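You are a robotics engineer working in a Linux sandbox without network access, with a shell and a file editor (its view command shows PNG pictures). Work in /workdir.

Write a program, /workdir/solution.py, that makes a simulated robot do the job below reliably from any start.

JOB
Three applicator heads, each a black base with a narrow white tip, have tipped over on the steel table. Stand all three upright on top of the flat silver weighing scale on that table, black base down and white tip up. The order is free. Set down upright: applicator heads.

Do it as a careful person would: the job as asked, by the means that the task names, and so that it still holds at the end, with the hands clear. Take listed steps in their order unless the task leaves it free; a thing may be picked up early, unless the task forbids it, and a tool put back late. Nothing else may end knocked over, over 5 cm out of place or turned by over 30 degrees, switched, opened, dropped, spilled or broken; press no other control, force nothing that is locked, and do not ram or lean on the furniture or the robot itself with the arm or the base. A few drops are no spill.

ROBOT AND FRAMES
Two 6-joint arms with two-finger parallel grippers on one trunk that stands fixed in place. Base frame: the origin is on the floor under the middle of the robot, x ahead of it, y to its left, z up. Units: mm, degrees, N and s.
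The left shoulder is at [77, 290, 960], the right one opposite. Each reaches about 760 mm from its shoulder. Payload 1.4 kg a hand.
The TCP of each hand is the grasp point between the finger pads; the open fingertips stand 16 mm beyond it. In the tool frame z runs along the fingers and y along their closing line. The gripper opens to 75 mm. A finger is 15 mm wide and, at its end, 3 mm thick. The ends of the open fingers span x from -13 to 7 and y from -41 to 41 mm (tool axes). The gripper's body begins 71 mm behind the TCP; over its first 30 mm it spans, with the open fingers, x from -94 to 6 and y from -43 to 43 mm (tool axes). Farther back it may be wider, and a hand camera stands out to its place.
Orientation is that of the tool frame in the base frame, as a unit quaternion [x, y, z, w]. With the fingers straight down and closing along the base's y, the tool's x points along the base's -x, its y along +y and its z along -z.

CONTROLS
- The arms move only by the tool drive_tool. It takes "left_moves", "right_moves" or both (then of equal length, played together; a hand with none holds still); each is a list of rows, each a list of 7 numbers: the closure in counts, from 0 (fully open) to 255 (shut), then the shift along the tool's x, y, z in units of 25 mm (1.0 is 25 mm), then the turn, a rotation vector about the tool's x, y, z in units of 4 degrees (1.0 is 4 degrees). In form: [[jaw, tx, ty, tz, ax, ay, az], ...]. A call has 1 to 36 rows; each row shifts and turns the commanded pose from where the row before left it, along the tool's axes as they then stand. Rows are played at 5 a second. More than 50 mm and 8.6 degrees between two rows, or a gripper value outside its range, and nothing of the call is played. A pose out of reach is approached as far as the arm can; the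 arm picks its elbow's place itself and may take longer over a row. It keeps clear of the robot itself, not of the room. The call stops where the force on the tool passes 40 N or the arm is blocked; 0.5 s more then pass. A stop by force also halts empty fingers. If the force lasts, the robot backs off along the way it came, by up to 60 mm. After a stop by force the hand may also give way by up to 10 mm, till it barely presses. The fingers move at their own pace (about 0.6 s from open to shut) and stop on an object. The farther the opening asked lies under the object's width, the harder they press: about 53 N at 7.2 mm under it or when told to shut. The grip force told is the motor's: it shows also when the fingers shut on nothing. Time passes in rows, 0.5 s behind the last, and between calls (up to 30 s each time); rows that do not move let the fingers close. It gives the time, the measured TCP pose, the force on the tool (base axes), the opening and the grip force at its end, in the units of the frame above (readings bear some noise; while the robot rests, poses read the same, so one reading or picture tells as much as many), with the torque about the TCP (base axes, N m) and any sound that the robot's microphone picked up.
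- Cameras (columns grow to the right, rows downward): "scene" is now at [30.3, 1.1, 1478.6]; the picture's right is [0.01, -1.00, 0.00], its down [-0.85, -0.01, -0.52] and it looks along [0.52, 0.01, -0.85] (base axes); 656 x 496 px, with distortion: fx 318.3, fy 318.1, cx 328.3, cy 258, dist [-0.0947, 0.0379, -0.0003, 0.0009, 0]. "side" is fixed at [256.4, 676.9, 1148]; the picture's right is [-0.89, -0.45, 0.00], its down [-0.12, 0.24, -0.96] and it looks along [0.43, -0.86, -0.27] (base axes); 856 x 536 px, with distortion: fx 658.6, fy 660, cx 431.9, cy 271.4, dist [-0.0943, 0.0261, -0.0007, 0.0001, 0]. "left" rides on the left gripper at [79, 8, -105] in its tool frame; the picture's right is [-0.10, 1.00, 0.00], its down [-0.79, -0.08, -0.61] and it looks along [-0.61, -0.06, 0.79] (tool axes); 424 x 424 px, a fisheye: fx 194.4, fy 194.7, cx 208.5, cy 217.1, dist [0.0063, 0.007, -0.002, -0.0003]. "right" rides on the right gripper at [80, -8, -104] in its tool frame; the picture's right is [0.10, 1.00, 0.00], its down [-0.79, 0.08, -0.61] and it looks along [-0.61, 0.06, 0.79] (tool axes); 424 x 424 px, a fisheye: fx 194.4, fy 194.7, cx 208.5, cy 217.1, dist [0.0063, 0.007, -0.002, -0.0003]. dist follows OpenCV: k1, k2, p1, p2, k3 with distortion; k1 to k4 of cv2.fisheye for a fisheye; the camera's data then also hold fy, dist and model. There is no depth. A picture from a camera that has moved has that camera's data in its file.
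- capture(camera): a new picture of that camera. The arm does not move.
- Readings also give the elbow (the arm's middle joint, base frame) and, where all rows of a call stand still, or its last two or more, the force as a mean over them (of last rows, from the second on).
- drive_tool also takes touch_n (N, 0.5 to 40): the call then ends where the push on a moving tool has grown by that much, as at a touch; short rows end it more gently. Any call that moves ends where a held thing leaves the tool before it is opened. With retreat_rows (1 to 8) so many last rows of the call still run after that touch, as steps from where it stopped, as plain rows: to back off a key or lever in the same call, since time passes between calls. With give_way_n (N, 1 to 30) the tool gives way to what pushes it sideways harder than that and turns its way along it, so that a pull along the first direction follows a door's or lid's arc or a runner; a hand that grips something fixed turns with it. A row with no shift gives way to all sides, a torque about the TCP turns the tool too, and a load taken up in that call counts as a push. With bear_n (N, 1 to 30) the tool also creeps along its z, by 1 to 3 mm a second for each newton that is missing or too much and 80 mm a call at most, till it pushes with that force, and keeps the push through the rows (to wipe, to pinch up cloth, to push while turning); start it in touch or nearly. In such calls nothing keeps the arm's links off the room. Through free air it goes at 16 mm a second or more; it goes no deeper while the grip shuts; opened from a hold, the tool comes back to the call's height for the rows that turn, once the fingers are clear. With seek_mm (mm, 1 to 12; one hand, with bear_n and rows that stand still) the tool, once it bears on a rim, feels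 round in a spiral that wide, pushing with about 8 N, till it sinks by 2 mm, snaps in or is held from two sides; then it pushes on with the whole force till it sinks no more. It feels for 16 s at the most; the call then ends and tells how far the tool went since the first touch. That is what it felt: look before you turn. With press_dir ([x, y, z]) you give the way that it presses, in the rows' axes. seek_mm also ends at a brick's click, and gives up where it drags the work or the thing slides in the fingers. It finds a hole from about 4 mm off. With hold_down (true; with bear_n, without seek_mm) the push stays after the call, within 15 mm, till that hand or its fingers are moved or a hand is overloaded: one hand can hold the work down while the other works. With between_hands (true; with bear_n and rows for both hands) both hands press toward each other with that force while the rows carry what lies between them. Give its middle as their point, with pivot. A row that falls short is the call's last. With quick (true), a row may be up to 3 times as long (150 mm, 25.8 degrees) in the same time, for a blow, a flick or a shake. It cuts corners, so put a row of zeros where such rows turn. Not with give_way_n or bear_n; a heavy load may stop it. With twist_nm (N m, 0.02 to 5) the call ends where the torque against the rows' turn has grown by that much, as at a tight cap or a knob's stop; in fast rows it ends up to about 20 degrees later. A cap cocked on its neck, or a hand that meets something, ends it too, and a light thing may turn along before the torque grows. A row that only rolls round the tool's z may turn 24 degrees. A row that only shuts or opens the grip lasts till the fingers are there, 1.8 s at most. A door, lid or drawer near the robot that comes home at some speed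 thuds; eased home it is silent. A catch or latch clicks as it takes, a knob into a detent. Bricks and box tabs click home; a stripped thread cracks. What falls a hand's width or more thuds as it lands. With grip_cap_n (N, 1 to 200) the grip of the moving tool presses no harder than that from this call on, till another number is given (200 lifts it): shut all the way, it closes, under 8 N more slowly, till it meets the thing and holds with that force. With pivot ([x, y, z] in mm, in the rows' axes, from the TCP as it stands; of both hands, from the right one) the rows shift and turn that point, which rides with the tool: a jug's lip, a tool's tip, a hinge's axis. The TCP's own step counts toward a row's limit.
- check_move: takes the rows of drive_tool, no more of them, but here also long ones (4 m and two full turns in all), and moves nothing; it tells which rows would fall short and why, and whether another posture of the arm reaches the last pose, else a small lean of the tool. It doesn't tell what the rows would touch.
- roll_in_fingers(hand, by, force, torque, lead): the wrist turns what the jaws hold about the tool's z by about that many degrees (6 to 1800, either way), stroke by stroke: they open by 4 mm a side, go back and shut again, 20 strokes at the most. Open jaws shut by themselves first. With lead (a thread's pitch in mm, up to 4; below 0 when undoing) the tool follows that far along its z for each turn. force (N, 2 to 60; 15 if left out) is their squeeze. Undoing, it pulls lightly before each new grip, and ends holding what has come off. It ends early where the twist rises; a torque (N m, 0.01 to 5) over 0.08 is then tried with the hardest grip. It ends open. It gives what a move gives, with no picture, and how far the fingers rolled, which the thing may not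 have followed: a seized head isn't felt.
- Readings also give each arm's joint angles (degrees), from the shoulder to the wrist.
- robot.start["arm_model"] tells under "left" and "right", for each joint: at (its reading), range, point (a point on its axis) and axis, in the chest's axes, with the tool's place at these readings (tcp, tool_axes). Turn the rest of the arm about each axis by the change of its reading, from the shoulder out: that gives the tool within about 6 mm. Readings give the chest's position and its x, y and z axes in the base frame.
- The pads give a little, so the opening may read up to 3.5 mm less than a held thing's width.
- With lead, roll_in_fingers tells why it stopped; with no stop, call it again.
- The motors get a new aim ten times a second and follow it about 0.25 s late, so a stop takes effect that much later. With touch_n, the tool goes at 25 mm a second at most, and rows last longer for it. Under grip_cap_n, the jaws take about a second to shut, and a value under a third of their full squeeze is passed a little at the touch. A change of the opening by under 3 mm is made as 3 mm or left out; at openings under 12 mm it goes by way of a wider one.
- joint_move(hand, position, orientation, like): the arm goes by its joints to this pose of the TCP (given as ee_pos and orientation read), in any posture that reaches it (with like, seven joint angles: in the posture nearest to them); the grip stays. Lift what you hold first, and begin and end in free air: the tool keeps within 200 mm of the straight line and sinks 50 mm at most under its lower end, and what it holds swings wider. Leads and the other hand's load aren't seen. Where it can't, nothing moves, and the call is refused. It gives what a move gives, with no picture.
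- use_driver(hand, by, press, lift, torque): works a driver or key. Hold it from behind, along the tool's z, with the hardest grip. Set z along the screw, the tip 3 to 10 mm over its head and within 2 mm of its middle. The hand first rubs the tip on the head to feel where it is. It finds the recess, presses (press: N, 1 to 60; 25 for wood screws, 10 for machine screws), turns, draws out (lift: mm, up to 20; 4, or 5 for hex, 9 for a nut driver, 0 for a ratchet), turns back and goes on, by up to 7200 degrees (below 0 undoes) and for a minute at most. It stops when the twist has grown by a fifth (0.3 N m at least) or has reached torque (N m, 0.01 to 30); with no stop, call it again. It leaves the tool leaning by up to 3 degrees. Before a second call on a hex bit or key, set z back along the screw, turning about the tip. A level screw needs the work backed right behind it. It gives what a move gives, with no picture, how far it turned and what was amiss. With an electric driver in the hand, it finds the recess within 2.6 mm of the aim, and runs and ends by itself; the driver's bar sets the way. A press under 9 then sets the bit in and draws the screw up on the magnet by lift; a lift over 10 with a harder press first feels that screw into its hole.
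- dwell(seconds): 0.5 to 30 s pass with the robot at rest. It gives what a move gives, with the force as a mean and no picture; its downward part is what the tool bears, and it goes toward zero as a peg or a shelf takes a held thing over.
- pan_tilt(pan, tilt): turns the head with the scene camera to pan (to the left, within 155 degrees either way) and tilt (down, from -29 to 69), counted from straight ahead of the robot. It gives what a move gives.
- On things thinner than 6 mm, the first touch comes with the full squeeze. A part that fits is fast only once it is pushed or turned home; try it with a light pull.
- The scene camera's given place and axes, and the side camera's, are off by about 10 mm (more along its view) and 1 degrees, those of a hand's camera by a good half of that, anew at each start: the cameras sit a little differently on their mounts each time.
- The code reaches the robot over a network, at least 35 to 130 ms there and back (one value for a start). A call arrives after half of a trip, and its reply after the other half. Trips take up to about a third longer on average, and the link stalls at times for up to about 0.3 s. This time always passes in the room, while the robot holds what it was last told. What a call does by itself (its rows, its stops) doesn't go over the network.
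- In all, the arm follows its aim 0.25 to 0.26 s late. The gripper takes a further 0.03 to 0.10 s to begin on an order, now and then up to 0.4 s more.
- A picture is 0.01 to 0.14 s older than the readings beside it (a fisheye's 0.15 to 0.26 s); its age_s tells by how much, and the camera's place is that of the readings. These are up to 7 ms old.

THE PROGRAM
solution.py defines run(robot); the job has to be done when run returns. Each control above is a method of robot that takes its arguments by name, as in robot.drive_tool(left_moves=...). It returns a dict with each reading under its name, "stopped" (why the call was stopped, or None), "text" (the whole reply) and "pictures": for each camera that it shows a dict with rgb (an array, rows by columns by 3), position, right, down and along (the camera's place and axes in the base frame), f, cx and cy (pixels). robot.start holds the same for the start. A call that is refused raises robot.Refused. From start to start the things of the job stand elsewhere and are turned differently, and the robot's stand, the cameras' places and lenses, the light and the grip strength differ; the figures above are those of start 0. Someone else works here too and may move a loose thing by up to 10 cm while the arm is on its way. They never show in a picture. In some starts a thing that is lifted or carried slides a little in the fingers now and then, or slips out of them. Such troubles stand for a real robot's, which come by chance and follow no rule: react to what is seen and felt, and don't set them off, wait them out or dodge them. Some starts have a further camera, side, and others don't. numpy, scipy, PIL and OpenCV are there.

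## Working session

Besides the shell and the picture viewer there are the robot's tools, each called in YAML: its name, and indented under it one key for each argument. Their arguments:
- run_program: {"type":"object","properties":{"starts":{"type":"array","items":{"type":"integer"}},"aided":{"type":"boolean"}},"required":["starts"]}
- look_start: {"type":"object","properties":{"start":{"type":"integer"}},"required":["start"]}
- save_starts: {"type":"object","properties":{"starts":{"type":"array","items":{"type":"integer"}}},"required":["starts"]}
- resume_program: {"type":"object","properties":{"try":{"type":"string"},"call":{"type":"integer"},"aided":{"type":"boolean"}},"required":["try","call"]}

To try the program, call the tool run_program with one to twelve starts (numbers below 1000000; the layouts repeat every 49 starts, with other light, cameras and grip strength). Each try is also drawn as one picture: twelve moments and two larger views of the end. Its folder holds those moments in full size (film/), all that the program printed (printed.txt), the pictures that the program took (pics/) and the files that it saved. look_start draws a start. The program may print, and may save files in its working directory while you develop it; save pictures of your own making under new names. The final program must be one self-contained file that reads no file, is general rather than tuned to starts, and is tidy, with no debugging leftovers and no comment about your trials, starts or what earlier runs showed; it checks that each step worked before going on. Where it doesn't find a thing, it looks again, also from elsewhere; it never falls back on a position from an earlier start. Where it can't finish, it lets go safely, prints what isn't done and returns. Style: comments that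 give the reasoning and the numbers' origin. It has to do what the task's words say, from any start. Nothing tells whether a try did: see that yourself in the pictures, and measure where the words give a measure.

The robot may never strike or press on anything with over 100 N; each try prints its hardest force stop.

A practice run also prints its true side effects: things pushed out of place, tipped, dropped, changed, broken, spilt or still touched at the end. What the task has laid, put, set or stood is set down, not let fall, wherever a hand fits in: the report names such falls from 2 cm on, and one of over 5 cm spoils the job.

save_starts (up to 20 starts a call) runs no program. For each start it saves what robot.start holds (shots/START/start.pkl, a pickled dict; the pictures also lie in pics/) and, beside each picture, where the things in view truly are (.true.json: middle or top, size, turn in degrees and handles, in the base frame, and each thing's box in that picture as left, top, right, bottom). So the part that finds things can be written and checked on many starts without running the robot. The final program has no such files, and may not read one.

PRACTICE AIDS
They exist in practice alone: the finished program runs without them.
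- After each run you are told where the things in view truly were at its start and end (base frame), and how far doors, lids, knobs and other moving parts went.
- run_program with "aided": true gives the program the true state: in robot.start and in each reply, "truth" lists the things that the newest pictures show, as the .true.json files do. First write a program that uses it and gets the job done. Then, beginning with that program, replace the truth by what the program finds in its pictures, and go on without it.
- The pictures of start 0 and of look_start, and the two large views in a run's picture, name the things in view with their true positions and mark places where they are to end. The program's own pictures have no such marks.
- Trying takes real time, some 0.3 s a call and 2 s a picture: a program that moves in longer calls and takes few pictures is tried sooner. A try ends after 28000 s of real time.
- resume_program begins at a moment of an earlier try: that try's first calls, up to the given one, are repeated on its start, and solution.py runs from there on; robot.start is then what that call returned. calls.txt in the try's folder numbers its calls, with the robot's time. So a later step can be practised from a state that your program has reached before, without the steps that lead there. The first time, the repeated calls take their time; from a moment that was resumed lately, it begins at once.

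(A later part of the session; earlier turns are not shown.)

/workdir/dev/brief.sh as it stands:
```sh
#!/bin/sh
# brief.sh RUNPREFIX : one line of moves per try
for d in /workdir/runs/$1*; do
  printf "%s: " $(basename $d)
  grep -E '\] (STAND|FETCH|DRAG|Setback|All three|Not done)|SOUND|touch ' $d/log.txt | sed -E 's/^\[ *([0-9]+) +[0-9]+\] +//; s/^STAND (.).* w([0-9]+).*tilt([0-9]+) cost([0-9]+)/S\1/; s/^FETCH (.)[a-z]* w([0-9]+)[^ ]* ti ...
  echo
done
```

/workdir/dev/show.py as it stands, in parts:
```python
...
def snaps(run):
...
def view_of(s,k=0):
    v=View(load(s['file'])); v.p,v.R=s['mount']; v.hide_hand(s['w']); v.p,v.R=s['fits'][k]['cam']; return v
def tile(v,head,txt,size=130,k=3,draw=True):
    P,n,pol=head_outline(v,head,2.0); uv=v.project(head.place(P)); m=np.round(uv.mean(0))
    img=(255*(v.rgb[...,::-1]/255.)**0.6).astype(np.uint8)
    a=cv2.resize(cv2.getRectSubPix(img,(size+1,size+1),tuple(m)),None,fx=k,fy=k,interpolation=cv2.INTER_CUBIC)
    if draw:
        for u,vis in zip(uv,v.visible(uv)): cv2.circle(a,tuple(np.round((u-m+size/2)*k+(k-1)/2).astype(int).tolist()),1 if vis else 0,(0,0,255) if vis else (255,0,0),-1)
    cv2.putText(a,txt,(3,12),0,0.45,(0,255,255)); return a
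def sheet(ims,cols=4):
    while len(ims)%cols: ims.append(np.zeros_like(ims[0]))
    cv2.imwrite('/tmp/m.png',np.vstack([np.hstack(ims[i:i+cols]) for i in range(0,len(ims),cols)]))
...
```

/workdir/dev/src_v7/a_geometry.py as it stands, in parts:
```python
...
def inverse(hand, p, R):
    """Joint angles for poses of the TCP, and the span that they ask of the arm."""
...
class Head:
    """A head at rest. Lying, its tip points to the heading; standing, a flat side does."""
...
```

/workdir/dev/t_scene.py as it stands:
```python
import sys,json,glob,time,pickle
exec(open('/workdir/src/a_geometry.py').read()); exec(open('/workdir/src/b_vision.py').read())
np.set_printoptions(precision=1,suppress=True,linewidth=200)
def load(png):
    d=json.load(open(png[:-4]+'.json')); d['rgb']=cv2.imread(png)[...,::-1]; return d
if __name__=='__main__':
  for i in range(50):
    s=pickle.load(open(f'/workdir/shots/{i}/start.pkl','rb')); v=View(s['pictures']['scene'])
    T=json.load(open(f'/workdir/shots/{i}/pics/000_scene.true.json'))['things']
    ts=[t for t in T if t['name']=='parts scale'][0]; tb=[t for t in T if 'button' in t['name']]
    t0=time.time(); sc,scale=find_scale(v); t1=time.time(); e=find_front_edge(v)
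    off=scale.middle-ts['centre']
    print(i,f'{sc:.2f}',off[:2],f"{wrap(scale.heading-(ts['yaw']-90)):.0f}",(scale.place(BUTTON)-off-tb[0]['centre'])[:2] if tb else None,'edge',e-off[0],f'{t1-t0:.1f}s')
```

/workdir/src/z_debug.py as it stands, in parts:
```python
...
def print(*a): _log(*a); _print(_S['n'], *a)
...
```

```bash
cd /workdir; dev/brief.sh 032; sed -n 1,62p runs/032_start524508/log.txt | cut -c1-175
```

```text
032_start524508: FETCH right o60 tilt34 cost13 -> [ 585.8 -104.   774.9] h-98 <the head is not where it was.> FETCH right o60 tilt34 cost13 -> [ 586.9 -104.   776.2] h-98 <the head is not where it was.> Dr42 FETCH right o60 tilt31 cost11 -> [ 585.4 -104.   777.3] h-98 (2) STAND right o56 tilt35 cost0 (0) Dr63 Dr42 FETCH right o60 tilt31 cost11 -> [584.6 -92.  777.4] h-98 (2) STAND right o56 tilt35 cost0 (-0) Dl42 FETCH left o60 tilt31 cost11 -> [586.8 296.  795.9] h-112 (0) STAND left o56 tilt35 cost0 (9) OK 
[  1     4]      err [ 1.   0.  -1.7] [ 0.1  0.1 -0.2] at [301.  430.  968.3] D329 w30.0 F [-1.6 -1.8 -0.7]
[  2     6]      err [-0.8 -0.8  0.6] [-0.5 -0.4 -0.1] at [ 299.2 -430.8  970.6] D328 w44.8 F [ 0.5 -0.8 -0.3]
[  4     7]    scale () 0.96 [709.6  36.1] -83
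[  4     7] SURVEY edge 532.0 ['[ 746.5 -127.2  800. ] h-88', '[ 646.4 -126.7  800. ] h-89', '[678.8 194.4 800. ] h-88'] [([650.0, -132.0, 807.0], 0.0, 99), ([713.0, 31.0, 809
[  5    13]      err [-2.6  0.4 -0.7] [-0.3  0.9  0. ] at [ 588.8 -211.3  879.3] D485 w0.0 F [-5.3 -1.2  0.6]
[  6    13]    fit 0.86 [ 650.2 -128.9  774.9] h-84 d [  3.8  -2.1 -25.1] lean [-0.3  2.1] [([650.0, -132.0, 807.0], 0.0, 99), ([713.0, 31.0, 809.0], 8.0, 0), ([680.0, 188.0, 
[  6    13]    fit 0.75 [ 651.7 -126.4  769.2] h-78 SIDE d [  5.3   0.4 -30.8] lean [ 1.7 -1.7] [([650.0, -132.0, 807.0], 0.0, 99), ([713.0, 31.0, 809.0], 8.0, 0), ([680.0, 18
[  6    13]    fit 0.57 [ 658.5 -104.4  769.6] h-96 STANDING d [ 12.1  22.4 -30.4] lean [3.5 0.1] [([650.0, -132.0, 807.0], 0.0, 99), ([713.0, 31.0, 809.0], 8.0, 0), ([680.0, 
[  7    13]    scale (6,) 0.97 [709.6  36.1] -83
[  7    13]    scale (130,) 0.97 [709.6  36.1] -83
[  7    13]   inspected right [ 650.2 -128.9  774.9] h-84 offset [  3.8  -2.1 -25.1]
[  7    13] FETCH right o60 tilt34 cost13 -> [ 585.8 -104.   774.9] h-98
[  8    18]      err [ 0.  -0.3  3. ] [-0.   0.1  0. ] at [ 642.8 -131.7  847.7] D500 w60.0 F [-9.5 -3.7  1.8]
[  9    18]    fit 0.91 [ 657.4 -133.5  782.3] h-88 d [ 7.1 -4.6  7.3] lean [-4.   3.6] [([650.0, -132.0, 807.0], 0.0, 99), ([713.0, 31.0, 809.0], 8.0, 0), ([680.0, 188.0, 807
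[  9    18]    fit 0.75 [ 677.4 -123.5  762.3] h-70 SIDE d [ 27.1   5.4 -12.6] lean [ 4.9 -1.9] [([650.0, -132.0, 807.0], 0.0, 99), ([713.0, 31.0, 809.0], 8.0, 0), ([680.0, 18
[ 10    19]      err [-1.  -0.   1.1] [0.1 0.1 0.2] at [ 648.7 -134.1  825.2] D504 w60.0 F [-0.6 -2.   0.4]
[ 11    19]    fit 0.88 [ 662.4 -132.5  784.1] h-88 d [5.  1.  1.8] lean [-4.5  3.1] [([650.0, -132.0, 807.0], 0.0, 99), ([713.0, 31.0, 809.0], 8.0, 0), ([680.0, 188.0, 807.0]
[ 12    21]      LAG [ -3.8  -2.2 -13.6]
[ 12    21]      err [ -3.8  -2.2 -13.6] [-0.6  1.5  0.1] at [ 650.9 -135.1  812.4] D510 w60.0 F [15.   4.  -0.7]
[ 13    21]    fit 0.85 [ 743.8 -138.4  751.2] h-88 d [ 81.4  -5.8 -32.9] lean [-2.9  0.5] [([650.0, -132.0, 807.0], 0.0, 99), ([713.0, 31.0, 809.0], 8.0, 0), ([680.0, 188.0, 
[ 13    21] Setback: the head is not where it was.
[ 15    24]      err [ -8.1  -2.5 -10.4] [-0.1  0.1 -0. ] at [ 643.8 -136.1  850.7] D510 w60.0 F [ 1.5 -1.1 -1.5]
[ 16    29]      LAG [-7.8  3.4 -8.6]
[ 16    29]      err [-7.8  3.4 -8.6] [0.4 1.5 0. ] at [ 292.2 -426.6  961.4] D322 w0.4 F [-1.   2.1 -4.9]
[ 17    29]    scale () 0.97 [707.6  35.8] -83
[ 17    29] SURVEY edge 532.0 ['[ 746.5 -127.2  800. ] h-87', '[ 646.3 -126.6  800. ] h-88', '[678.8 194.4 800. ] h-88'] [([650.0, -132.0, 807.0], 0.0, 99), ([713.0, 31.0, 809
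[ 18    35]      err [-3.3 -0.5  2.5] [-0.   0.4 -0.2] at [ 591.8 -214.2  857.4] D479 w0.4 F [-7.2 -1.8  0.2]
[ 19    35]    fit 0.83 [ 651.2 -128.3  776.2] h-85 d [1.1 0.4 1.3] lean [-0.8  1.9] [([650.0, -132.0, 807.0], 0.0, 99), ([713.0, 31.0, 809.0], 8.0, 0), ([680.0, 188.0, 807.0]
[ 19    35]    fit 0.69 [ 662.1 -120.1  763.1] h-79 SIDE d [ 12.    8.6 -11.8] lean [ 0.3 -1.3] [([650.0, -132.0, 807.0], 0.0, 99), ([713.0, 31.0, 809.0], 8.0, 0), ([680.0, 18
[ 19    35]    fit 0.51 [ 648.6 -112.8  783.1] h-83 STANDING d [-1.4 16.   8.2] lean [3.1 0.2] [([650.0, -132.0, 807.0], 0.0, 99), ([713.0, 31.0, 809.0], 8.0, 0), ([680.0, 188
[ 20    35]    scale (6,) 0.97 [709.6  36.1] -83
[ 20    35]    scale (130,) 0.97 [709.6  36.1] -83
[ 20    35]   inspected right [ 651.2 -128.3  776.2] h-85 offset [  4.9  -1.8 -23.8]
[ 20    35] FETCH right o60 tilt34 cost13 -> [ 586.9 -104.   776.2] h-98
[ 21    38]      err [5.3 1.8 6.7] [ 0.2 -1.6 -0.1] at [ 648.9 -128.7  852.7] D501 w60.0 F [4.6 0.6 2.4]
[ 22    38]    fit 0.93 [ 655.  -135.6  782.1] h-89 d [ 3.8 -7.3  5.9] lean [-4.6  3.4] [([650.0, -132.0, 807.0], 0.0, 99), ([713.0, 31.0, 809.0], 8.0, 0), ([680.0, 188.0, 807
[ 22    38]    fit 0.76 [ 665.8 -129.6  768.4] h-74 SIDE d [14.6 -1.3 -7.9] lean [ 3.4 -1.9] [([650.0, -132.0, 807.0], 0.0, 99), ([713.0, 31.0, 809.0], 8.0, 0), ([680.0, 188.0
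[ 23    40]      err [-0.5  0.2  2.5] [ 0.1 -0.1  0.1] at [ 646.8 -135.7  826.5] D502 w60.0 F [-3.5 -0.7  1.9]
[ 24    40]    fit 0.90 [ 662.8 -132.7  783.1] h-88 d [7.7 2.9 1. ] lean [-5.2  2.7] [([650.0, -132.0, 807.0], 0.0, 99), ([713.0, 31.0, 809.0], 8.0, 0), ([680.0, 188.0, 807.0]
[ 25    42]      err [ -2.6  -1.5 -11.4] [-0.1  1.1 -0.1] at [ 652.5 -134.4  813.5] D511 w60.0 F [12.4  3.6  0.8]
[ 26    42]    fit 0.90 [ 760.5 -133.7  739.4] h-78 d [ 97.8  -1.  -43.6] lean [-2.5  1.1] [([650.0, -132.0, 807.0], 0.0, 99), ([713.0, 31.0, 809.0], 8.0, 0), ([680.0, 188.0, 
[ 26    42] Setback: the head is not where it was.
[ 28    45]      err [-7.8 -2.  -7.7] [-0.  -0.   0.1] at [ 643.4 -136.7  852.6] D511 w60.0 F [ 7.   2.4 -1.3]
[ 29    50]      err [-2.5  2.  -0.5] [0.  0.2 0.1] at [ 297.5 -428.   969.5] D328 w0.8 F [-1.7  2.1 -3.6]
[ 30    50]    scale () 0.96 [707.8  34.7] -82
[ 30    50] SURVEY edge 532.0 ['[ 746.5 -127.2  800. ] h-89', '[ 646.2 -126.7  800. ] h-88', '[678.8 194.4 800. ] h-88'] [([650.0, -132.0, 807.0], 0.0, 99), ([713.0, 31.0, 809
[ 31    56]      err [-4.3 -1.4  2.6] [-0.2  0.5 -0.1] at [ 591.8 -214.9  858.8] D479 w0.8 F [-6.3 -1.7 -0.7]
[ 32    56]    fit 0.83 [ 651.  -128.6  776.6] h-85 d [-0.1 -0.1  0.4] lean [0.2 1.6] [([650.0, -132.0, 807.0], 0.0, 99), ([713.0, 31.0, 809.0], 8.0, 0), ([680.0, 188.0, 807.0
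[ 32    56]    fit 0.67 [ 654.9 -124.   769.3] h-78 SIDE d [ 3.8  4.5 -6.9] lean [ 2.6 -1.5] [([650.0, -132.0, 807.0], 0.0, 99), ([713.0, 31.0, 809.0], 8.0, 0), ([680.0, 188.0
[ 32    56]    fit 0.52 [ 647.3 -114.2  784.6] h95 STANDING d [-3.9 14.3  8.4] lean [-2.8 -0.3] [([650.0, -132.0, 807.0], 0.0, 99), ([713.0, 31.0, 809.0], 8.0, 0), ([680.0, 18
[ 33    56]    scale (6,) 0.98 [707.8  34.7] -82
[ 33    56]    scale (130,) 0.98 [707.8  34.7] -82
[ 33    56]   inspected right [ 651.  -128.6  776.6] h-85 offset [  4.8  -1.9 -23.4]
[ 33    56] DRAG right o0 tilt42 cost0 [-54.2  -5.9  -0. ]
[ 34    62]      LAG [ 5.8  1.7 11.8]
[ 34    62]      err [ 5.8  1.7 11.8] [ 0.2 -1.7  0.2] at [ 659.7 -121.6  863.3] D445 w0.8 F [-0.4 -0.2  1.5]
[ 35    62]    fit 0.94 [ 654.4 -135.   776.3] h-88 d [ 3.4 -6.4 -0.3] lean [-2.9  1.4] [([650.0, -132.0, 807.0], 0.0, 99), ([713.0, 31.0, 809.0], 8.0, 0), ([680.0, 188.0, 807
[ 35    62]    fit 0.60 [ 644.2 -127.7  784.3] h-86 SIDE d [-6.9  0.9  7.7] lean [-1.4  0.9] [([650.0, -132.0, 807.0], 0.0, 99), ([713.0, 31.0, 809.0], 8.0, 0), ([680.0, 188.0
[ 36    64]      err [ 3.2 -1.4  5.5] [ 0.2 -0.6 -0.2] at [ 660.8 -131.2  828.7] D441 w0.8 F [ 4.6  1.  -0.2]
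[ 37    64]    fit 0.82 [ 658.6 -136.5  776.6] h-89 d [ 4.2 -1.5  0.3] lean [-2.5  1.8] [([650.0, -132.0, 807.0], 0.0, 99), ([713.0, 31.0, 809.0], 8.0, 0), ([680.0, 188.0, 807
[ 38    66]      err [-0.2  1.1  0.2] [ 0.1 -0.5  0.1] at [ 661.6 -130.2  828.7] D442 w0.8 F [-6.3 -1.1  0.6]
[ 39    67]      err [ 2.3 -0.1  2.6] [ 0.1 -0.5 -0. ] at [ 664.1 -131.4  822.1] D443 w0.8 F [-6.  -0.8  1.7]
```

```bash
cd /workdir; cat > dev/sheet.py <<'E'
import sys,glob,cv2,numpy as np
d=glob.glob(f'/workdir/runs/{sys.argv[1]}*')[0]
ims=[]
for n in sys.argv[2:]:
    f=glob.glob(f'{d}/pics/{int(n):03d}_*.png')[0]
    a=cv2.imread(f)
    if 'scene' in f: a=a[140:300,230:440]; a=cv2.resize(a,(420,320),interpolation=cv2.INTER_CUBIC)
    else: a=a[40:360,2:422]
    a=(255*(a/255.)**0.75).astype(np.uint8)
    cv2.putText(a,f.split('/')[-1],(3,14),0,0.5,(0,255,255)); ims.append(a)
while len(ims)%4: ims.append(np.zeros_like(ims[0]))
cv2.imwrite('/tmp/m.png',np.vstack([np.hstack(ims[i:i+4]) for i in range(0,len(ims),4)]))
E
python3 dev/sheet.py 031_start524508 5 16 23 35 43 55 63 66 67 75 80 94
```

```text
(no output)
```

View /tmp/m.png

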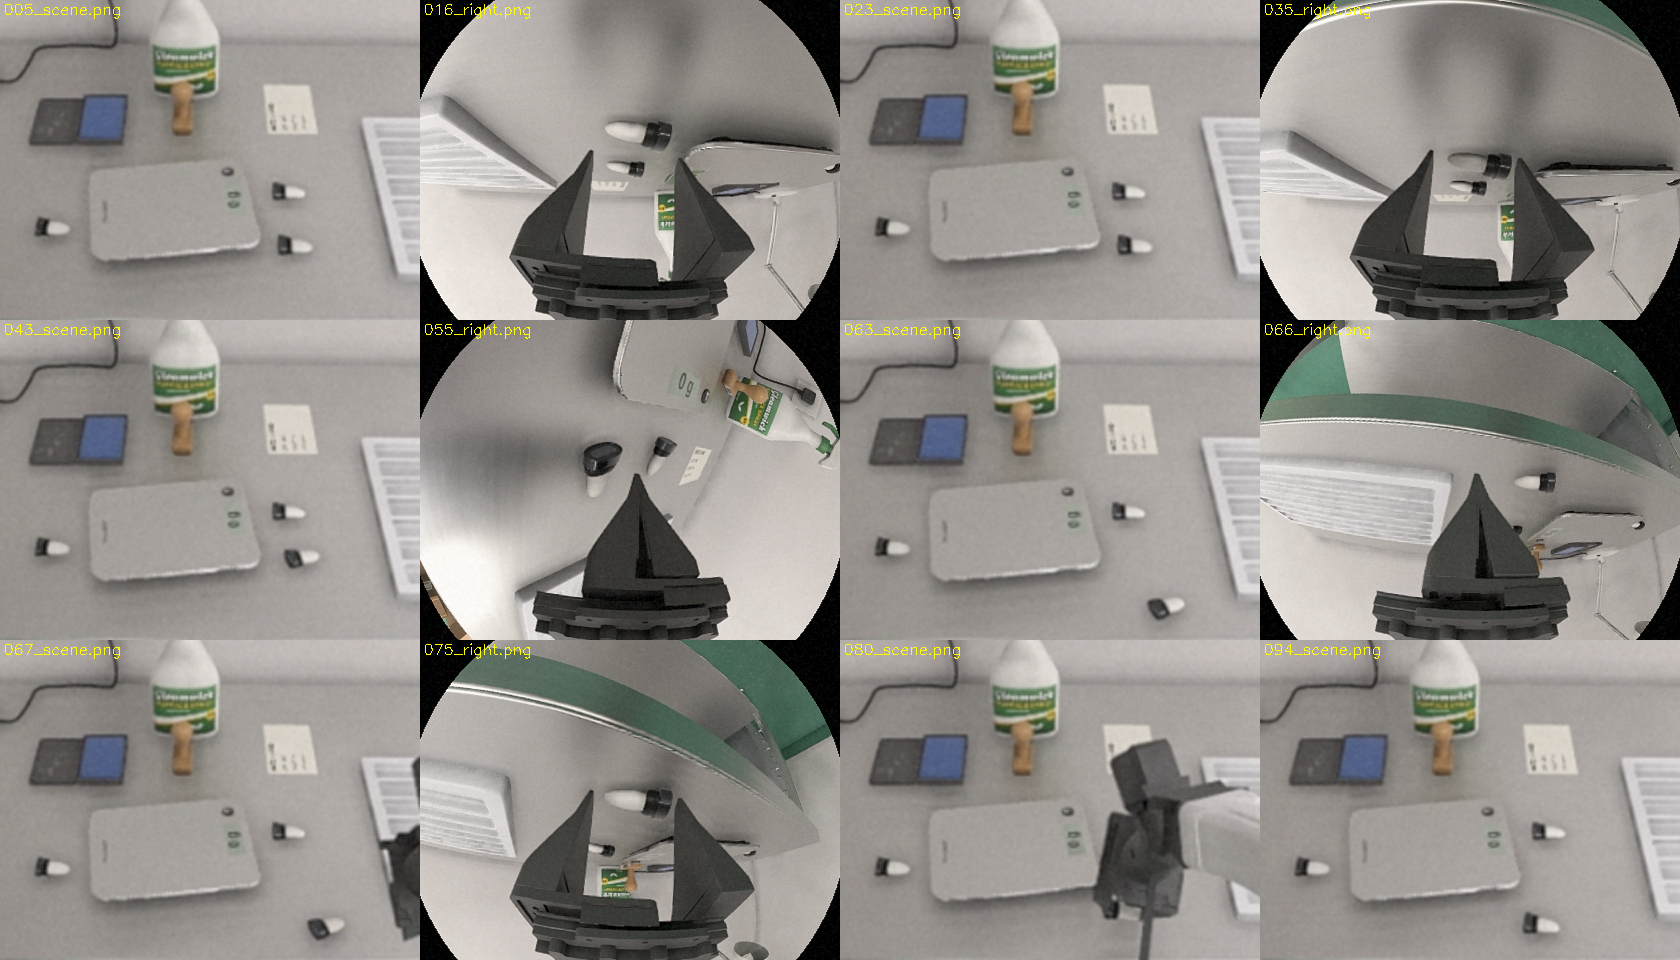

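```bash
cd /workdir; python3 dev/sheet.py 031_start524508 115 137 139 159 161 164 166 169 174 181 186 260; sed -n '125,175p' runs/031_start524508/calls.txt | tr '\n' ';'
```

```text
125 232.2 s drive_tool;126 233.5 s drive_tool;127 234.9 s drive_tool;128 236.3 s drive_tool;129 237.3 s drive_tool;130 238.8 s drive_tool;131 241.2 s drive_tool;132 241.3 s capture;133 247.5 s drive_tool;134 247.6 s capture;135 256.6 s drive_tool;136 256.6 s capture;137 257.5 s capture;138 262.8 s drive_tool;139 262.9 s capture;140 265.1 s drive_tool;141 265.1 s capture;142 266.6 s drive_tool;143 268.2 s drive_tool;144 268.2 s capture;145 269.5 s drive_tool;146 271.9 s drive_tool;147 277.3 s drive_tool;148 277.4 s capture;149 287.7 s drive_tool;150 287.7 s capture;151 288.7 s capture;152 293.9 s drive_tool;153 293.9 s capture;154 296.1 s drive_tool;155 296.2 s capture;156 297.4 s drive_tool;157 299.8 s drive_tool;158 305.2 s drive_tool;159 305.3 s capture;160 313.9 s drive_tool;161 314.0 s capture;162 317.3 s capture;163 322.9 s drive_tool;164 322.9 s capture;165 324.7 s drive_tool;166 324.8 s capture;167 326.1 s drive_tool;168 327.4 s drive_tool;169 327.5 s capture;170 330.3 s drive_tool;171 334.0 s drive_tool;172 336.4 s drive_tool;173 342.0 s drive_tool;174 342.1 s capture;175 350.0 s drive_tool;
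```

View /tmp/m.png

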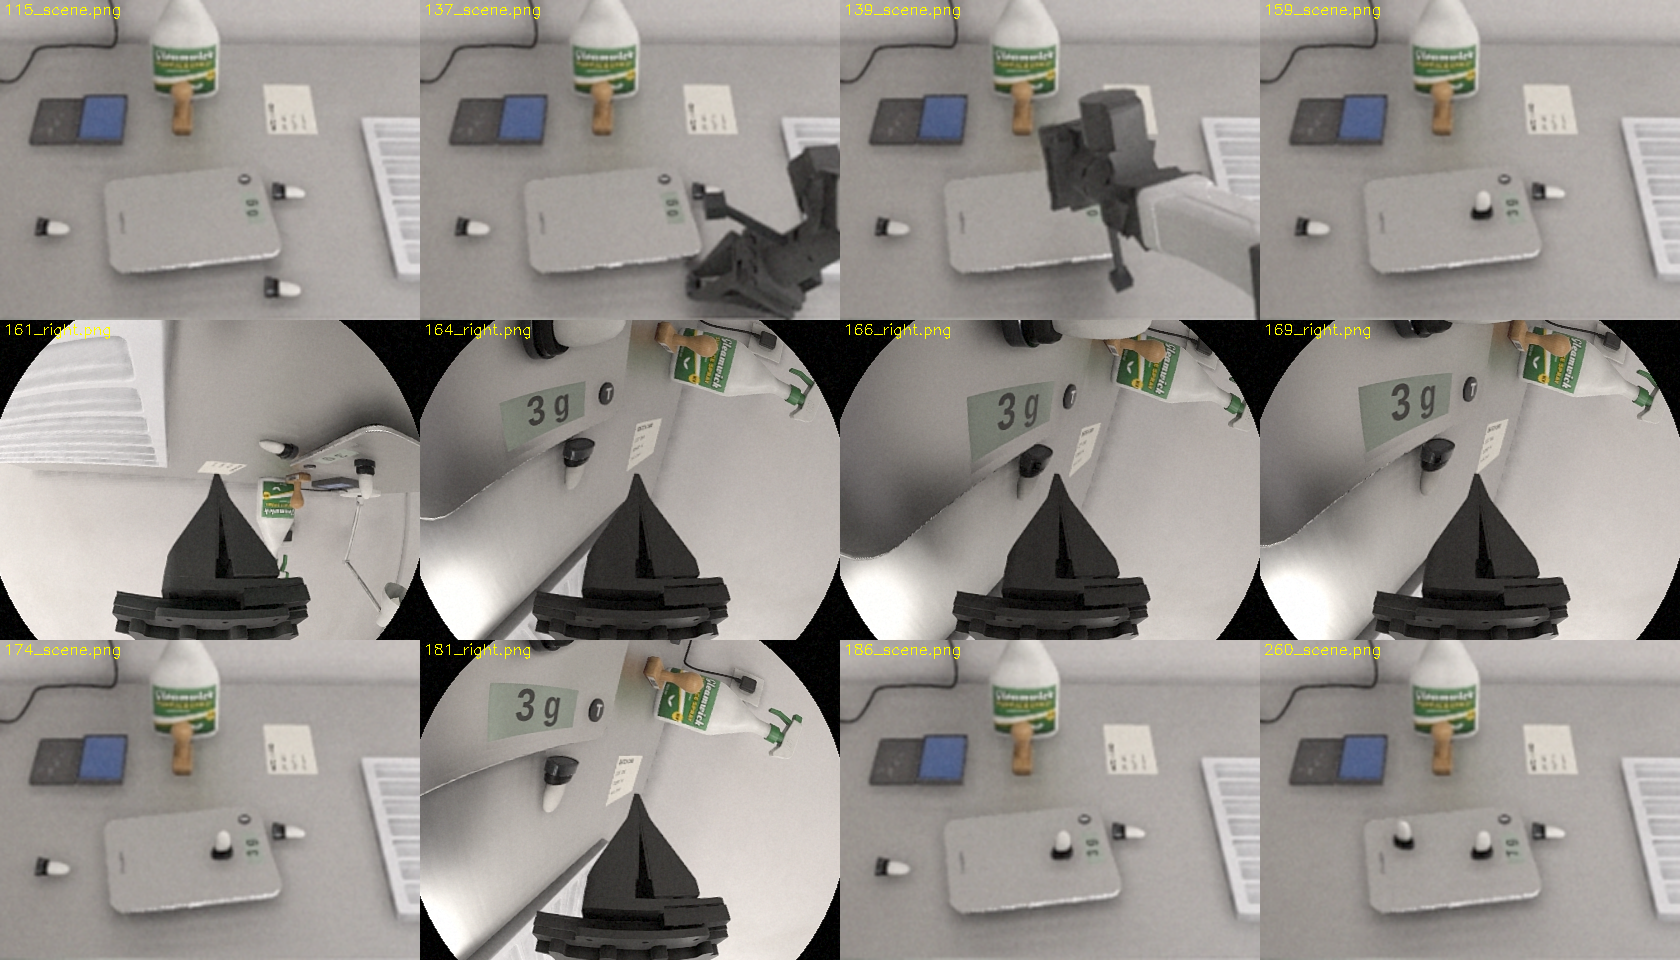

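resume_program:
  try: "031_start524508"
  call: 133
  aided: true

```text
start 524508: the program ran to its end; ended at 662 s after 239 calls; force stops 0; side effects: none; picture: runs/033_start524508/film.png
truly, at the start (base frame, mm): applicator head middle [650.0, -132.0, 807.0], turned 0.0 degrees; parts scale middle [713.0, 31.0, 809.0], turned 8.0 degrees; applicator head middle [680.0, 188.0, 807.0], turned 0.0 degrees; applicator head middle [750.0, -132.0, 807.0], turned 0.0 degrees
truly, at the end (base frame, mm): applicator head middle [694.0, -37.0, 840.0], turned 105.0 degrees; parts scale middle [695.0, 6.0, 809.0], turned 9.0 degrees; applicator head middle [688.0, 69.0, 840.0], turned 72.0 degrees; applicator head middle [631.0, -11.0, 840.0], turned 84.0 degrees
truly, parts that move: parts scale tare button slides from 0 (shut) to 2 (open) mm: -0 at the start, -0 to -0 on the way, -0 at the end; spray bottle trigger turns from 0 (shut) to 20 (open) degrees: -0 at the start, -0 to -0 on the way, -0 at the end; inspection lamp switch slides from 0 (shut) to 2 (open) mm: -0 at the start, -0 to -0 on the way, -0 at the end
21 Setback: the head is out of reach that way.
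81 Setback: the head is not where it was.
94 Setback: the head is not where it was.
239 All three heads stand upright on the scale.
```

```bash
cd /workdir; dev/brief.sh 033; sed -E 's/ \[\(\[.*//' runs/033_start524508/log.txt | grep -vE 'STANDING d|scale \(' | awk '{n=substr($0,2,3)+0} n>=8 && n<=112' | cut -c1-150
```

```text
033_start524508: Dr57 <the head is out of reach that way.> Dr57 FETCH right o60 tilt31 cost11 -> [ 578.1 -104.   774.8] h-98 (4) STAND right o48 tilt35 cost3 <the head is not where it was.> STAND right o48 tilt35 cost3 <the head is not where it was.> FETCH right o60 tilt26 cost10 -> [575.  -80.  772.5] h-98 (4) STAND right o48 tilt35 cost3 (9) Dl42 FETCH left o56 tilt20 cost5 -> [567.5 308.  793.5] h-105 (4) STAND left o48 tilt35 cost3 (12) OK 
[  8   258]    fit 0.97 [716.  -32.6 775.9] h21 d [ 24.5  -0.4 -42.1] lean [8.4 0. ]
[  8   258]    fit 0.66 [668.8 -52.4 796.8] h45 SIDE d [-22.7 -20.1 -21.2] lean [1.1 0.4]
[  9   258]   inspected right [693.2 -43.1 789.5] h14 STANDING offset [  1.7 -10.9 -28.5]
[ 10   265]      err [-1.   4.5  2.3] [ 0.3 -0.8  0.4] at [ 299.  -425.5  972.3] D327 w0.0 F [ 3.5 -0.2  1.8]
[ 11   265] SURVEY edge 532.0 ['[691.4 -32.3 818. ] h12 STANDING DONE', '[678.6 194.4 800. ] h-88', '[ 746.6 -126.7  800. ] h-87']
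[ 12   272]      err [-1.   1.4  1.5] [ 0.1 -0.3 -0.1] at [ 692.3 -221.1  853. ] D487 w0.0 F [-2.9 -1.1  1.2]
[ 13   272]    fit 0.90 [ 761.4 -126.4  765.1] h-87 d [13.1 11.2 -6.3] lean [-2.4  1.6]
[ 13   272]    fit 0.74 [811.2 -90.8 734.6] h-74 SIDE d [ 62.9  46.7 -36.8] lean [ 0.9 -0.5]
[ 14   272]   inspected right [ 761.4 -126.4  765.1] h-87 offset [ 14.8   0.3 -34.9]
[ 14   272] DRAG right o0 tilt57 cost0 [-166.6  -11.4   -0. ]
[ 15   278]      err [0.3 1.8 5.3] [-0.1 -0.9  0.1] at [ 756.1 -119.9  842.1] D493 w0.0 F [-3.4 -2.3  2.7]
[ 16   278]    fit 0.74 [ 772.9 -131.   767.2] h-84 d [11.5 -4.6  2.1] lean [-0.3  0.6]
[ 16   278]    fit 0.51 [ 783.9 -139.4  744.2] h-101 SIDE d [ 22.5 -13.  -20.9] lean [ 3.5 -0.8]
[ 17   280]      err [1.4 4.9 6.2] [ 0.2 -0.9 -0.3] at [ 768.4 -121.8  817.1] D505 w0.0 F [3.3 1.5 1.1]
[ 18   280]    fit 0.80 [ 781.2 -131.9  766.1] h-85 d [ 8.4 -0.9 -1.1] lean [4.5 1. ]
[ 19   281]      LAG [ -3.3  -0.7 -14.3]
[ 19   281]      err [ -4.   -0.8 -14.3] [-0.2  1.1  0. ] at [ 771.7 -128.   800.5] D511 w0.0 F [10.7  1.9 -1.7]
[ 20   283]      err [-1.3 -0.8 -0.4] [ 0.2 -0.2 -0.2] at [ 774.4 -128.   805.4] D510 w0.0 F [ 3.6  0.5 -1.4]
[ 21   283]    fit 0.78 [ 785.  -125.   770.2] h-90 d [3.8 6.9 4.1] lean [-1.8  2. ]
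[ 21   283] Setback: the head is out of reach that way.
[ 23   286]      err [ 2.2  0.6 10.6] [ 0.3 -1.2  0. ] at [ 776.7 -127.4  866.2] D510 w0.0 F [ 8.8  1.3 -2. ]
[ 24   292]      LAG [-12.4   8.  -11.6]
[ 24   292]      err [-12.4   8.  -11.6] [1.8 2.8 0.1] at [ 287.6 -422.   958.4] D321 w0.0 F [-0.5  2.1 -3.6]
[ 25   292] SURVEY edge 532.0 ['[691.5 -32.3 818. ] h13 STANDING DONE', '[678.7 194.4 800. ] h-88', '[ 746.5 -126.6  800. ] h-87']
[ 26   299]      err [2.3 0.4 3.4] [ 0.2 -0.4  0.1] at [ 708.6 -210.9  848.5] D484 w0.0 F [-3.9 -0.7  0.6]
[ 27   299]    fit 0.86 [ 764.4 -125.8  765.6] h-87 d [3.1 0.5 0.5] lean [-2.7  1.9]
[ 27   299]    fit 0.71 [819.5 -86.  735.5] h-70 SIDE d [ 58.2  40.3 -29.6] lean [ 2.2 -0.4]
[ 28   299]   inspected right [ 764.4 -125.8  765.6] h-87 offset [ 17.9   0.8 -34.4]
[ 28   299] DRAG right o0 tilt57 cost0 [-166.5  -11.3   -0. ]
[ 29   305]      err [ 1.3 -0.4  4.2] [ 0.1 -0.6 -0.1] at [ 760.1 -121.5  841.5] D497 w0.0 F [-5.  -1.1  1.4]
[ 30   305]    fit 0.71 [ 773.2 -130.5  767.7] h-85 d [ 8.8 -4.7  2. ] lean [0.4 0.8]
[ 30   305]    fit 0.48 [ 781.9 -136.3  751.5] h-84 SIDE d [ 17.4 -10.5 -14.1] lean [-0.9 -0.1]
[ 31   307]      err [-2.3  0.3 -2.5] [-0.2  0.5  0.1] at [ 765.1 -125.7  808.9] D504 w0.0 F [-4.2 -1.2  1.4]
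[ 32   307]    fit 0.81 [ 777.9 -130.5  769.9] h-89 d [ 4.7 -0.   2.2] lean [-0.6  2.3]
[ 32   307]   in place, miss [-0.1 -7.3 17.3]
[ 33   310]      err [ 7.9  1.6 15.8] [ 0.7 -2.8 -0.1] at [ 780.3 -124.1  792.4] D512 w0.0 F [8.5 1.5 0.6]
[ 34   316]      err [14.5  0.6 15.1] [ 1.3 -3.2 -1.3] at [ 620.4 -136.4  791.7] D354 w0.0 F [ 4.8  0.  -1.3]
[ 35   318]      err [ 2.1  2.7 -2.2] [-0.1  0.2  0.6] at [ 608.  -134.3  834.4] D348 w0.0 F [ 0.7  0.7 -3.2]
[ 36   323]      err [ 0.9 -2.8  5.3] [ 0.  -0.6 -0.1] at [ 300.9 -432.8  975.3] D333 w0.0 F [ 0.6  0.8 -1.3]
[ 37   323] SURVEY edge 532.0 ['[691.4 -32.3 818. ] h15 STANDING DONE', '[678.7 194.4 800. ] h-88', '[ 601.9 -130.3  800. ] h-75']
[ 38   329]      err [ 1.4  0.5 -0.4] [ 0.4 -0.1  0. ] at [ 566.2 -214.   845.2] D470 w0.0 F [-5.3 -1.4  0.2]
[ 39   329]    fit 0.77 [ 609.  -131.6  774.8] h-72 d [-10.8  -2.1   9.1] lean [-0.3  2.7]
[ 39   329]    fit 0.68 [ 617.4 -117.   775.9] h7 SIDE d [-2.5 12.5 10.2] lean [ 1.7 -0.9]
[ 40   329]   inspected right [ 609.  -131.6  774.8] h-72 offset [  7.1  -1.3 -25.2]
[ 40   329] FETCH right o60 tilt31 cost11 -> [ 578.1 -104.   774.8] h-98
[ 41   332]      err [1.3 1.3 1.2] [-0.1 -0.3  0. ] at [ 604.4 -134.   845.9] D481 w60.4 F [-3.6 -1.4  1.7]
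[ 42   332]    fit 0.74 [ 609.2 -137.5  782.6] h-75 d [ 0.2 -5.9  7.8] lean [-1.8  3.7]
[ 42   332]    fit 0.68 [ 611.9 -132.8  774.6] h-65 SIDE d [ 2.8 -1.3 -0.2] lean [ 4.5 -2.7]
[ 43   334]      err [-1.6 -1.2 -4. ] [-0.2  0.7 -0. ] at [ 601.3 -141.5  820.6] D474 w60.4 F [-2.2  0.   1.5]
[ 44   334]    fit 0.75 [ 613.5 -135.8  780.1] h-76 d [ 4.3  1.6 -2.5] lean [-2.   2.7]
[ 45   335]      err [ 0.6 -1.4 -1.4] [-0.  -0.1 -0.1] at [ 607.8 -139.9  820.7] D477 w60.4 F [-8.7 -2.9 -0.7]
[ 46   335]    fit 0.71 [ 613.8 -136.5  781.7] h-76 d [ 0.3 -0.7  1.6] lean [-3.1  4.2]
[ 47   337]      err [-1.8 -0.5 -2.2] [ 0.1  0.4 -0.2] at [ 605.6 -139.3  806.5] D475 w60.4 F [-2.  -1.1  2.6]
[ 48   338]      err [-1.8 -0.5  6.8] [-0.2  0.2 -0.2] at [ 605.6 -139.3  806.5] D474 w60.4 F [2.4 0.4 4.9]
[ 49   338]    fit 0.66 [ 620.4 -132.7  778. ] h-79 d [ 6.6  3.9 -3.6] lean [-4.1  2.1]
[ 50   339]      err [ 1.9 -0.2  0.5] [ 0.3 -0.3 -0.3] at [ 607.5 -139.5  817. ] D475 w60.4 F [-2.  -1.9 -1.8]
[ 51   341]      err [ 0.8 -0.3 -0.9] [-0.1 -0.3 -0. ] at [ 614.6 -134.7  819.2] D484 w60.4 F [-6.7 -3.  -0.2]
[ 52   341]    fit 0.71 [ 614.5 -137.1  783.1] h-76 d [-6.  -4.5  5. ] lean [-3.   4.2]
[ 53   342]      err [-0.8  4.7 -0.2] [ 0.2 -0.1  0.2] at [ 607.2 -134.8  809.9] D476 w60.4 F [ 3.9  1.6 -1.5]
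[ 54   344]      err [-2.   4.   5.6] [0.1 0.2 0.2] at [ 606.  -135.5  806.7] D475 w60.4 F [-5.1 -0.5  4.5]
[ 55   344]    fit 0.61 [ 618.7 -137.6  780.2] h-77 d [ 4.3 -0.5 -2.8] lean [-3.5  2.6]
[ 56   345]      err [ 1.7 -0.6  1.8] [-0.2 -0.3 -0. ] at [ 607.7 -136.1  818.5] D477 w60.4 F [ 7.2  2.5 -1.5]
[ 57   347]      err [-0.8 -0.1 -1.1] [-0.   0.6  0.1] at [ 607.8 -141.7  808.2] D477 w60.4 F [0.  0.9 1.5]
[ 58   348]      err [-0.6  0.   6. ] [-0.2  0.1  0. ] at [ 608.  -141.6  806.3] D475 w60.4 F [2.3 1.1 4.8]
[ 59   348]    fit 0.58 [ 615.4 -133.9  781.6] h-60 d [ 0.4  5.3 -0.7] lean [6.4 1.5]
[ 59   348]   in place, miss [3.4 0.  3.3]
[ 60   352]    grip 0 -> 43.3
[ 61   354]      err [1.6 0.2 2.5] [ 0.1 -0.4 -0.1] at [ 612.5 -142.3  833.8] D479 w43.3 F [ 4.5  1.3 -1.3]
[ 62   356]      err [ 0.1 -0.4 -2.7] [-0.1  0.   0.2] at [ 575.8 -109.7  828.3] D457 w43.3 F [ 5.7  0.9 -1.2]
[ 64   357]      err [-1.   0.3 -2.3] [-0.3  0.3 -0.1] at [ 574.7 -109.   814.7] D455 w43.3 F [-1.2 -1.8  0.5]
[ 65   359]      err [-0.9 -0.1 -0.4] [-0.3  0.2 -0.1] at [ 574.8 -109.4  812.6] D454 w43.3 F [-3.7 -1.3  1. ]
[ 66   360]      err [ 0.  -0.1  1.1] [-0.2  0.2 -0.2] at [ 575.7 -109.4  810.1] D454 w43.3 F [1.  0.6 1.5]
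[ 67   361]      err [0.9 0.5 3. ] [ 0.  -0.2 -0. ] at [ 576.6 -108.8  808. ] D453 w43.3 F [ 0.1 -1.1  1.7]
[ 68   363]      err [1.4 0.6 6.8] [ 0.2 -0.3 -0. ] at [ 577.1 -108.7  807.8] D453 w43.3 F [-2.9 -1.1  3.9]
[ 69   364]      err [ 2.5  0.9 10.7] [ 0.2 -0.6 -0. ] at [ 578.2 -108.4  807.7] D453 w43.3 F [-0.9 -1.8  4.5]
[ 70   365]    touch True [2.1 2.4 4.8]
[ 71   367]    grip 63 -> 63.5
[ 72   369]      err [ 0.6 -0.1  0.6] [ 0.1 -0.1  0. ] at [ 563.3 -102.6  880.4] D454 w63.5 F [-1.  -0.2 -2. ]
[ 73   374]      err [-2.4  0.2  1.9] [0.3 0.1 0. ] at [ 297.6 -429.8  971.9] D330 w0.0 F [0.7 1.2 0. ]
[ 74   374] SURVEY edge 532.0 ['[691.5 -32.2 818. ] h14 STANDING DONE', '[678.8 194.3 800. ] h-88', '[570.6 -95.2 800. ] h-95']
[ 75   380]      err [-1.3  0.3  0.9] [ 0.3  0.1 -0.1] at [ 521.4 -181.2  855.7] D438 w0.0 F [-5.9 -1.9  0.8]
[ 76   380]    fit 0.82 [576.9 -98.7 771.5] h-88 d [-0.8 -2.2 -3.2] lean [-0.1  1.8]
[ 76   380]    fit 0.68 [581.1 -95.1 763. ] h-80 SIDE d [  3.4   1.4 -11.8] lean [ 1.1 -1.2]
[ 77   380]   inspected right [576.9 -98.7 771.5] h-88 offset [  6.3  -3.5 -28.5]
[ 77   380] STAND right o48 tilt35 cost3
[ 77   380]   spot [659.5 -47.1 789.5] az8 tilt58 of 64 inset40
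[ 78   387]      err [-0.7  1.5 -2. ] [-0.2 -1.2  0.3] at [576.6 -91.2 837.2] D508 w47.9 F [4.  0.8 0.7]
[ 79   387]    fit 0.95 [591.2 -95.6 789.7] h-96 d [14.3  3.1 18.2] lean [-0.1  0.1]
[ 79   387]    fit 0.66 [597.  -96.  774.8] h-91 SIDE d [20.1  2.7  3.3] lean [-3.5  0.6]
[ 80   388]      LAG [ 4.1  1.9 17.9]
[ 80   388]      err [ 4.1  1.9 17.9] [ 0.7 -3.1  0.3] at [596.  -87.8 847.3] D492 w47.9 F [-13.9  -0.8   2.3]
[ 81   388]    fit 0.43 [611.2 -89.2 800.1] h-108 d [20.   6.4 10.4] lean [-0.4  0.2]
[ 81   388] Setback: the head is not where it was.
[ 83   392]      LAG [ -3.3  -1.  -14.3]
[ 83   392]      err [ -3.3  -1.  -14.3] [-0.3  2.  -0.2] at [588.2 -89.7 877.3] D501 w47.9 F [ 3.7 -0.7 -2.1]
[ 84   397]      err [ 0.6 -4.6  4.7] [-0.2  0.2 -0.5] at [ 300.6 -434.6  974.7] D335 w0.0 F [ 2.8 -0.8  0.7]
[ 85   397] SURVEY edge 532.0 ['[691.5 -32.3 818. ] h13 STANDING DONE', '[678.6 194.5 800. ] h-88', '[569.3 -94.1 800. ] h-93']
[ 86   404]      err [-1.1 -0.3 -2.9] [-0.2  1.1 -0.2] at [ 519.5 -182.8  848.6] D438 w0.0 F [-4.3 -1.5 -0.5]
[ 87   404]    fit 0.82 [575.6 -98.1 772.6] h-88 d [-0.  -0.5  1.1] lean [-0.6  1.4]
[ 87   404]    fit 0.67 [ 567.5 -104.9  793.6] h-13 SIDE d [-8.  -7.4 22.1] lean [ 3.4 -0.5]
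[ 88   404]   inspected right [575.6 -98.1 772.6] h-88 offset [  6.3  -4.  -27.4]
[ 88   404] STAND right o48 tilt35 cost3
[ 88   404]   spot [644.   -9.4 790.6] az-4 tilt60 of 63 inset30
[ 89   410]      err [-3.3  4.1 -4.3] [-0.1  0.4  0.5] at [572.5 -88.  836. ] D508 w47.9 F [-0.7  0.2  1.5]
[ 90   410]    fit 0.93 [588.4 -94.9 789.2] h-94 d [12.9  3.1 16.6] lean [-1.   0.3]
[ 90   410]    fit 0.65 [583.6 -95.3 783.8] h-91 SIDE d [ 8.   2.7 11.1] lean [-6.2  0.9]
[ 91   412]      err [-6.   1.1  7.3] [0.3 0.6 0. ] at [583.  -87.9 836.2] D494 w47.9 F [-16.   -1.1   0.9]
[ 92   412]    fit 0.81 [600.9 -93.8 802.4] h-94 d [12.5  1.1 13.2] lean [-1.9  0.2]
[ 93   414]      LAG [ -7.5   0.2 -13.2]
[ 93   414]      err [ -8.8   0.  -13.3] [-0.9  2.7  0.1] at [592.6 -87.9 828.8] D511 w47.9 F [-2.  -0.8  0.5]
[ 94   414]    fit 0.30 [611.5 -79.8 811.1] h-80 d [10.6 14.   8.7] lean [-0.   0.1]
[ 94   414] Setback: the head is not where it was.
[ 96   417]      LAG [ -7.4  -2.  -24.9]
[ 96   417]      err [-15.1  -3.2 -26.4] [-0.6  2.8 -0.1] at [580.9 -91.1 848.3] D508 w47.9 F [ 3.6 -0.1 -1.7]
[ 97   422]      err [-7.9  2.6 -7.1] [ 0.8  2.5 -0.4] at [ 292.1 -427.4  962.9] D327 w0.0 F [-1.8  2.2 -5. ]
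[ 98   422] SURVEY edge 532.0 ['[691.5 -32.3 818. ] h15 STANDING DONE', '[678.6 194.3 800. ] h-88', '[564.8 -95.4 800. ] h-84']
[ 99   428]      err [-2.8  0.9  5.4] [-0.2  0.6 -0. ] at [ 513.4 -183.5  858. ] D434 w0.0 F [-3.1 -1.3  0.5]
[100   428]    fit 0.87 [ 568.8 -100.6  772.5] h-80 d [-2.3 -1.3 -0.2] lean [-0.5  2.2]
[100   428]    fit 0.70 [572.3 -96.3 764.6] h-73 SIDE d [ 1.1  3.1 -8. ] lean [ 2.4 -1.6]
[101   428]   inspected right [ 568.8 -100.6  772.5] h-80 offset [  4.   -5.3 -27.5]
[101   428] FETCH right o60 tilt26 cost10 -> [575.  -80.  772.5] h-98
[102   431]      err [-4.9 -2.3  2.8] [-0.1  1.1  0.1] at [ 558.7 -105.5  845.3] D471 w60.4 F [-5.  -2.  -0.2]
[103   431]    fit 0.87 [ 571.1 -105.7  783.2] h-84 d [ 2.2 -5.  10.7] lean [-3.5  3.6]
[103   431]    fit 0.78 [ 570.5 -103.3  779.2] h-75 SIDE d [ 1.6 -2.7  6.8] lean [ 3.4 -2.7]
[104   433]      err [1.1 1.1 4. ] [-0.1 -0.3  0.2] at [ 566.7 -105.7  829.3] D472 w60.4 F [-1.9 -1.   1.2]
[105   433]    fit 0.78 [ 572.8 -106.5  784.5] h-85 d [ 1.7 -0.8  1.3] lean [-3.8  3.9]
[106   434]      err [4.9 2.5 5.2] [ 0.3 -0.7  0.1] at [ 572.1 -105.   816.8] D473 w60.4 F [-3.1 -1.1 -0.1]
[107   436]      err [5.3 2.7 6.5] [ 0.5 -1.1 -0.1] at [ 572.5 -104.8  809.1] D470 w60.4 F [ 0.6 -0.5  3. ]
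[108   436]    fit 0.64 [ 575.7 -105.6  784.7] h-83 d [2.9 0.9 0.2] lean [-2.   3.3]
[109   438]      err [ 0.7  0.6 -2.4] [-0.1  0.   0. ] at [ 573.2 -104.2  816.7] D477 w60.4 F [-3.4 -1.9 -0.3]
[110   439]      err [ 2.6  2.2 -3.5] [ 0.1 -0.1  0.1] at [ 570.8 -105.2  809.7] D473 w60.4 F [ 5.4  3.2 -0.9]
[111   440]      err [2.4 1.7 5.2] [ 0.2 -0.7 -0. ] at [ 570.6 -105.7  809.4] D470 w60.4 F [6.1 2.1 1.1]
[112   440]    fit 0.64 [ 573.9 -103.7  786.3] h-73 d [0.1 2.7 0.2] lean [5.2 1.3]
[112   440]   in place, miss [0.3 2.5 2.5]
```

```bash
cd /workdir/dev; python3 - <<'E'
from show import *
S=snaps('033'); ims=[]
for n in (76,79,81,90,92,94):
    s=S[n]; f=s['fits'][0]
    ims.append(tile(view_of(s,0),Head(*f['head']),f"{n} {f['score']:.2f}",size=420,k=1))
    print(n,s['p'].round(1),inverse(s['hand'],s['p'],s['R'])[0].round(1))
sheet(ims,3)
E
grep -E '^\[ (7[6-9]|8[01]|9[0-4]) ' ../runs/033_start524508/log.txt | grep -oE '^\[[^]]*\]|\[\(\[.*' | paste - - | uniq | cut -c1-220 | head -8
```

```text
count 51 53
76 [ 521.4 -181.2  855.7] [14.3 40.7 77.7 41.6 89.8  0.1]
79 [576.6 -91.2 837.2] [ 8.4 73.2 33.9 69.4 55.4 97.2]
81 [596.  -87.8 847.3] [  8.7  64.9  49.   53.2  55.9 107.2]
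90 [572.5 -88.  836. ] [ 8.8 73.1 34.3 70.  55.1 97.7]
92 [583.  -87.9 836.2] [  8.8  66.6  47.7  57.5  55.6 106.1]
94 [592.6 -87.9 828.8] [  8.8  75.8  30.2  68.3  56.4 105.2]
[ 76   380]	[([694.0, -37.0, 840.0], 105.0, 0), ([695.0, 6.0, 809.0], 9.0, 0), ([680.0, 188.0, 807.0], 0.0, 99), ([574.0, -101.0, 807.0], -6.0, 99)]
[ 77   380]	[ 77   380]
[ 77   380]	[ 78   387]
[ 79   387]	[([694.0, -37.0, 840.0], 105.0, 0), ([695.0, 6.0, 809.0], 9.0, 0), ([680.0, 188.0, 807.0], 0.0, 99), ([574.0, -101.0, 807.0], -6.0, 99)]
[ 80   388]	[ 80   388]
[ 81   388]	[([694.0, -37.0, 840.0], 105.0, 0), ([695.0, 6.0, 809.0], 9.0, 0), ([680.0, 188.0, 807.0], 0.0, 99), ([575.0, -100.0, 808.0], -4.0, 99)]
[ 81   388]	[ 90   410]
[([694.0, -37.0, 840.0], 105.0, 0), ([695.0, 6.0, 809.0], 9.0, 0), ([680.0, 188.0, 807.0], 0.0, 99), ([573.0, -100.0, 807.0], -4.0, 99)]	[ 90   410]
```

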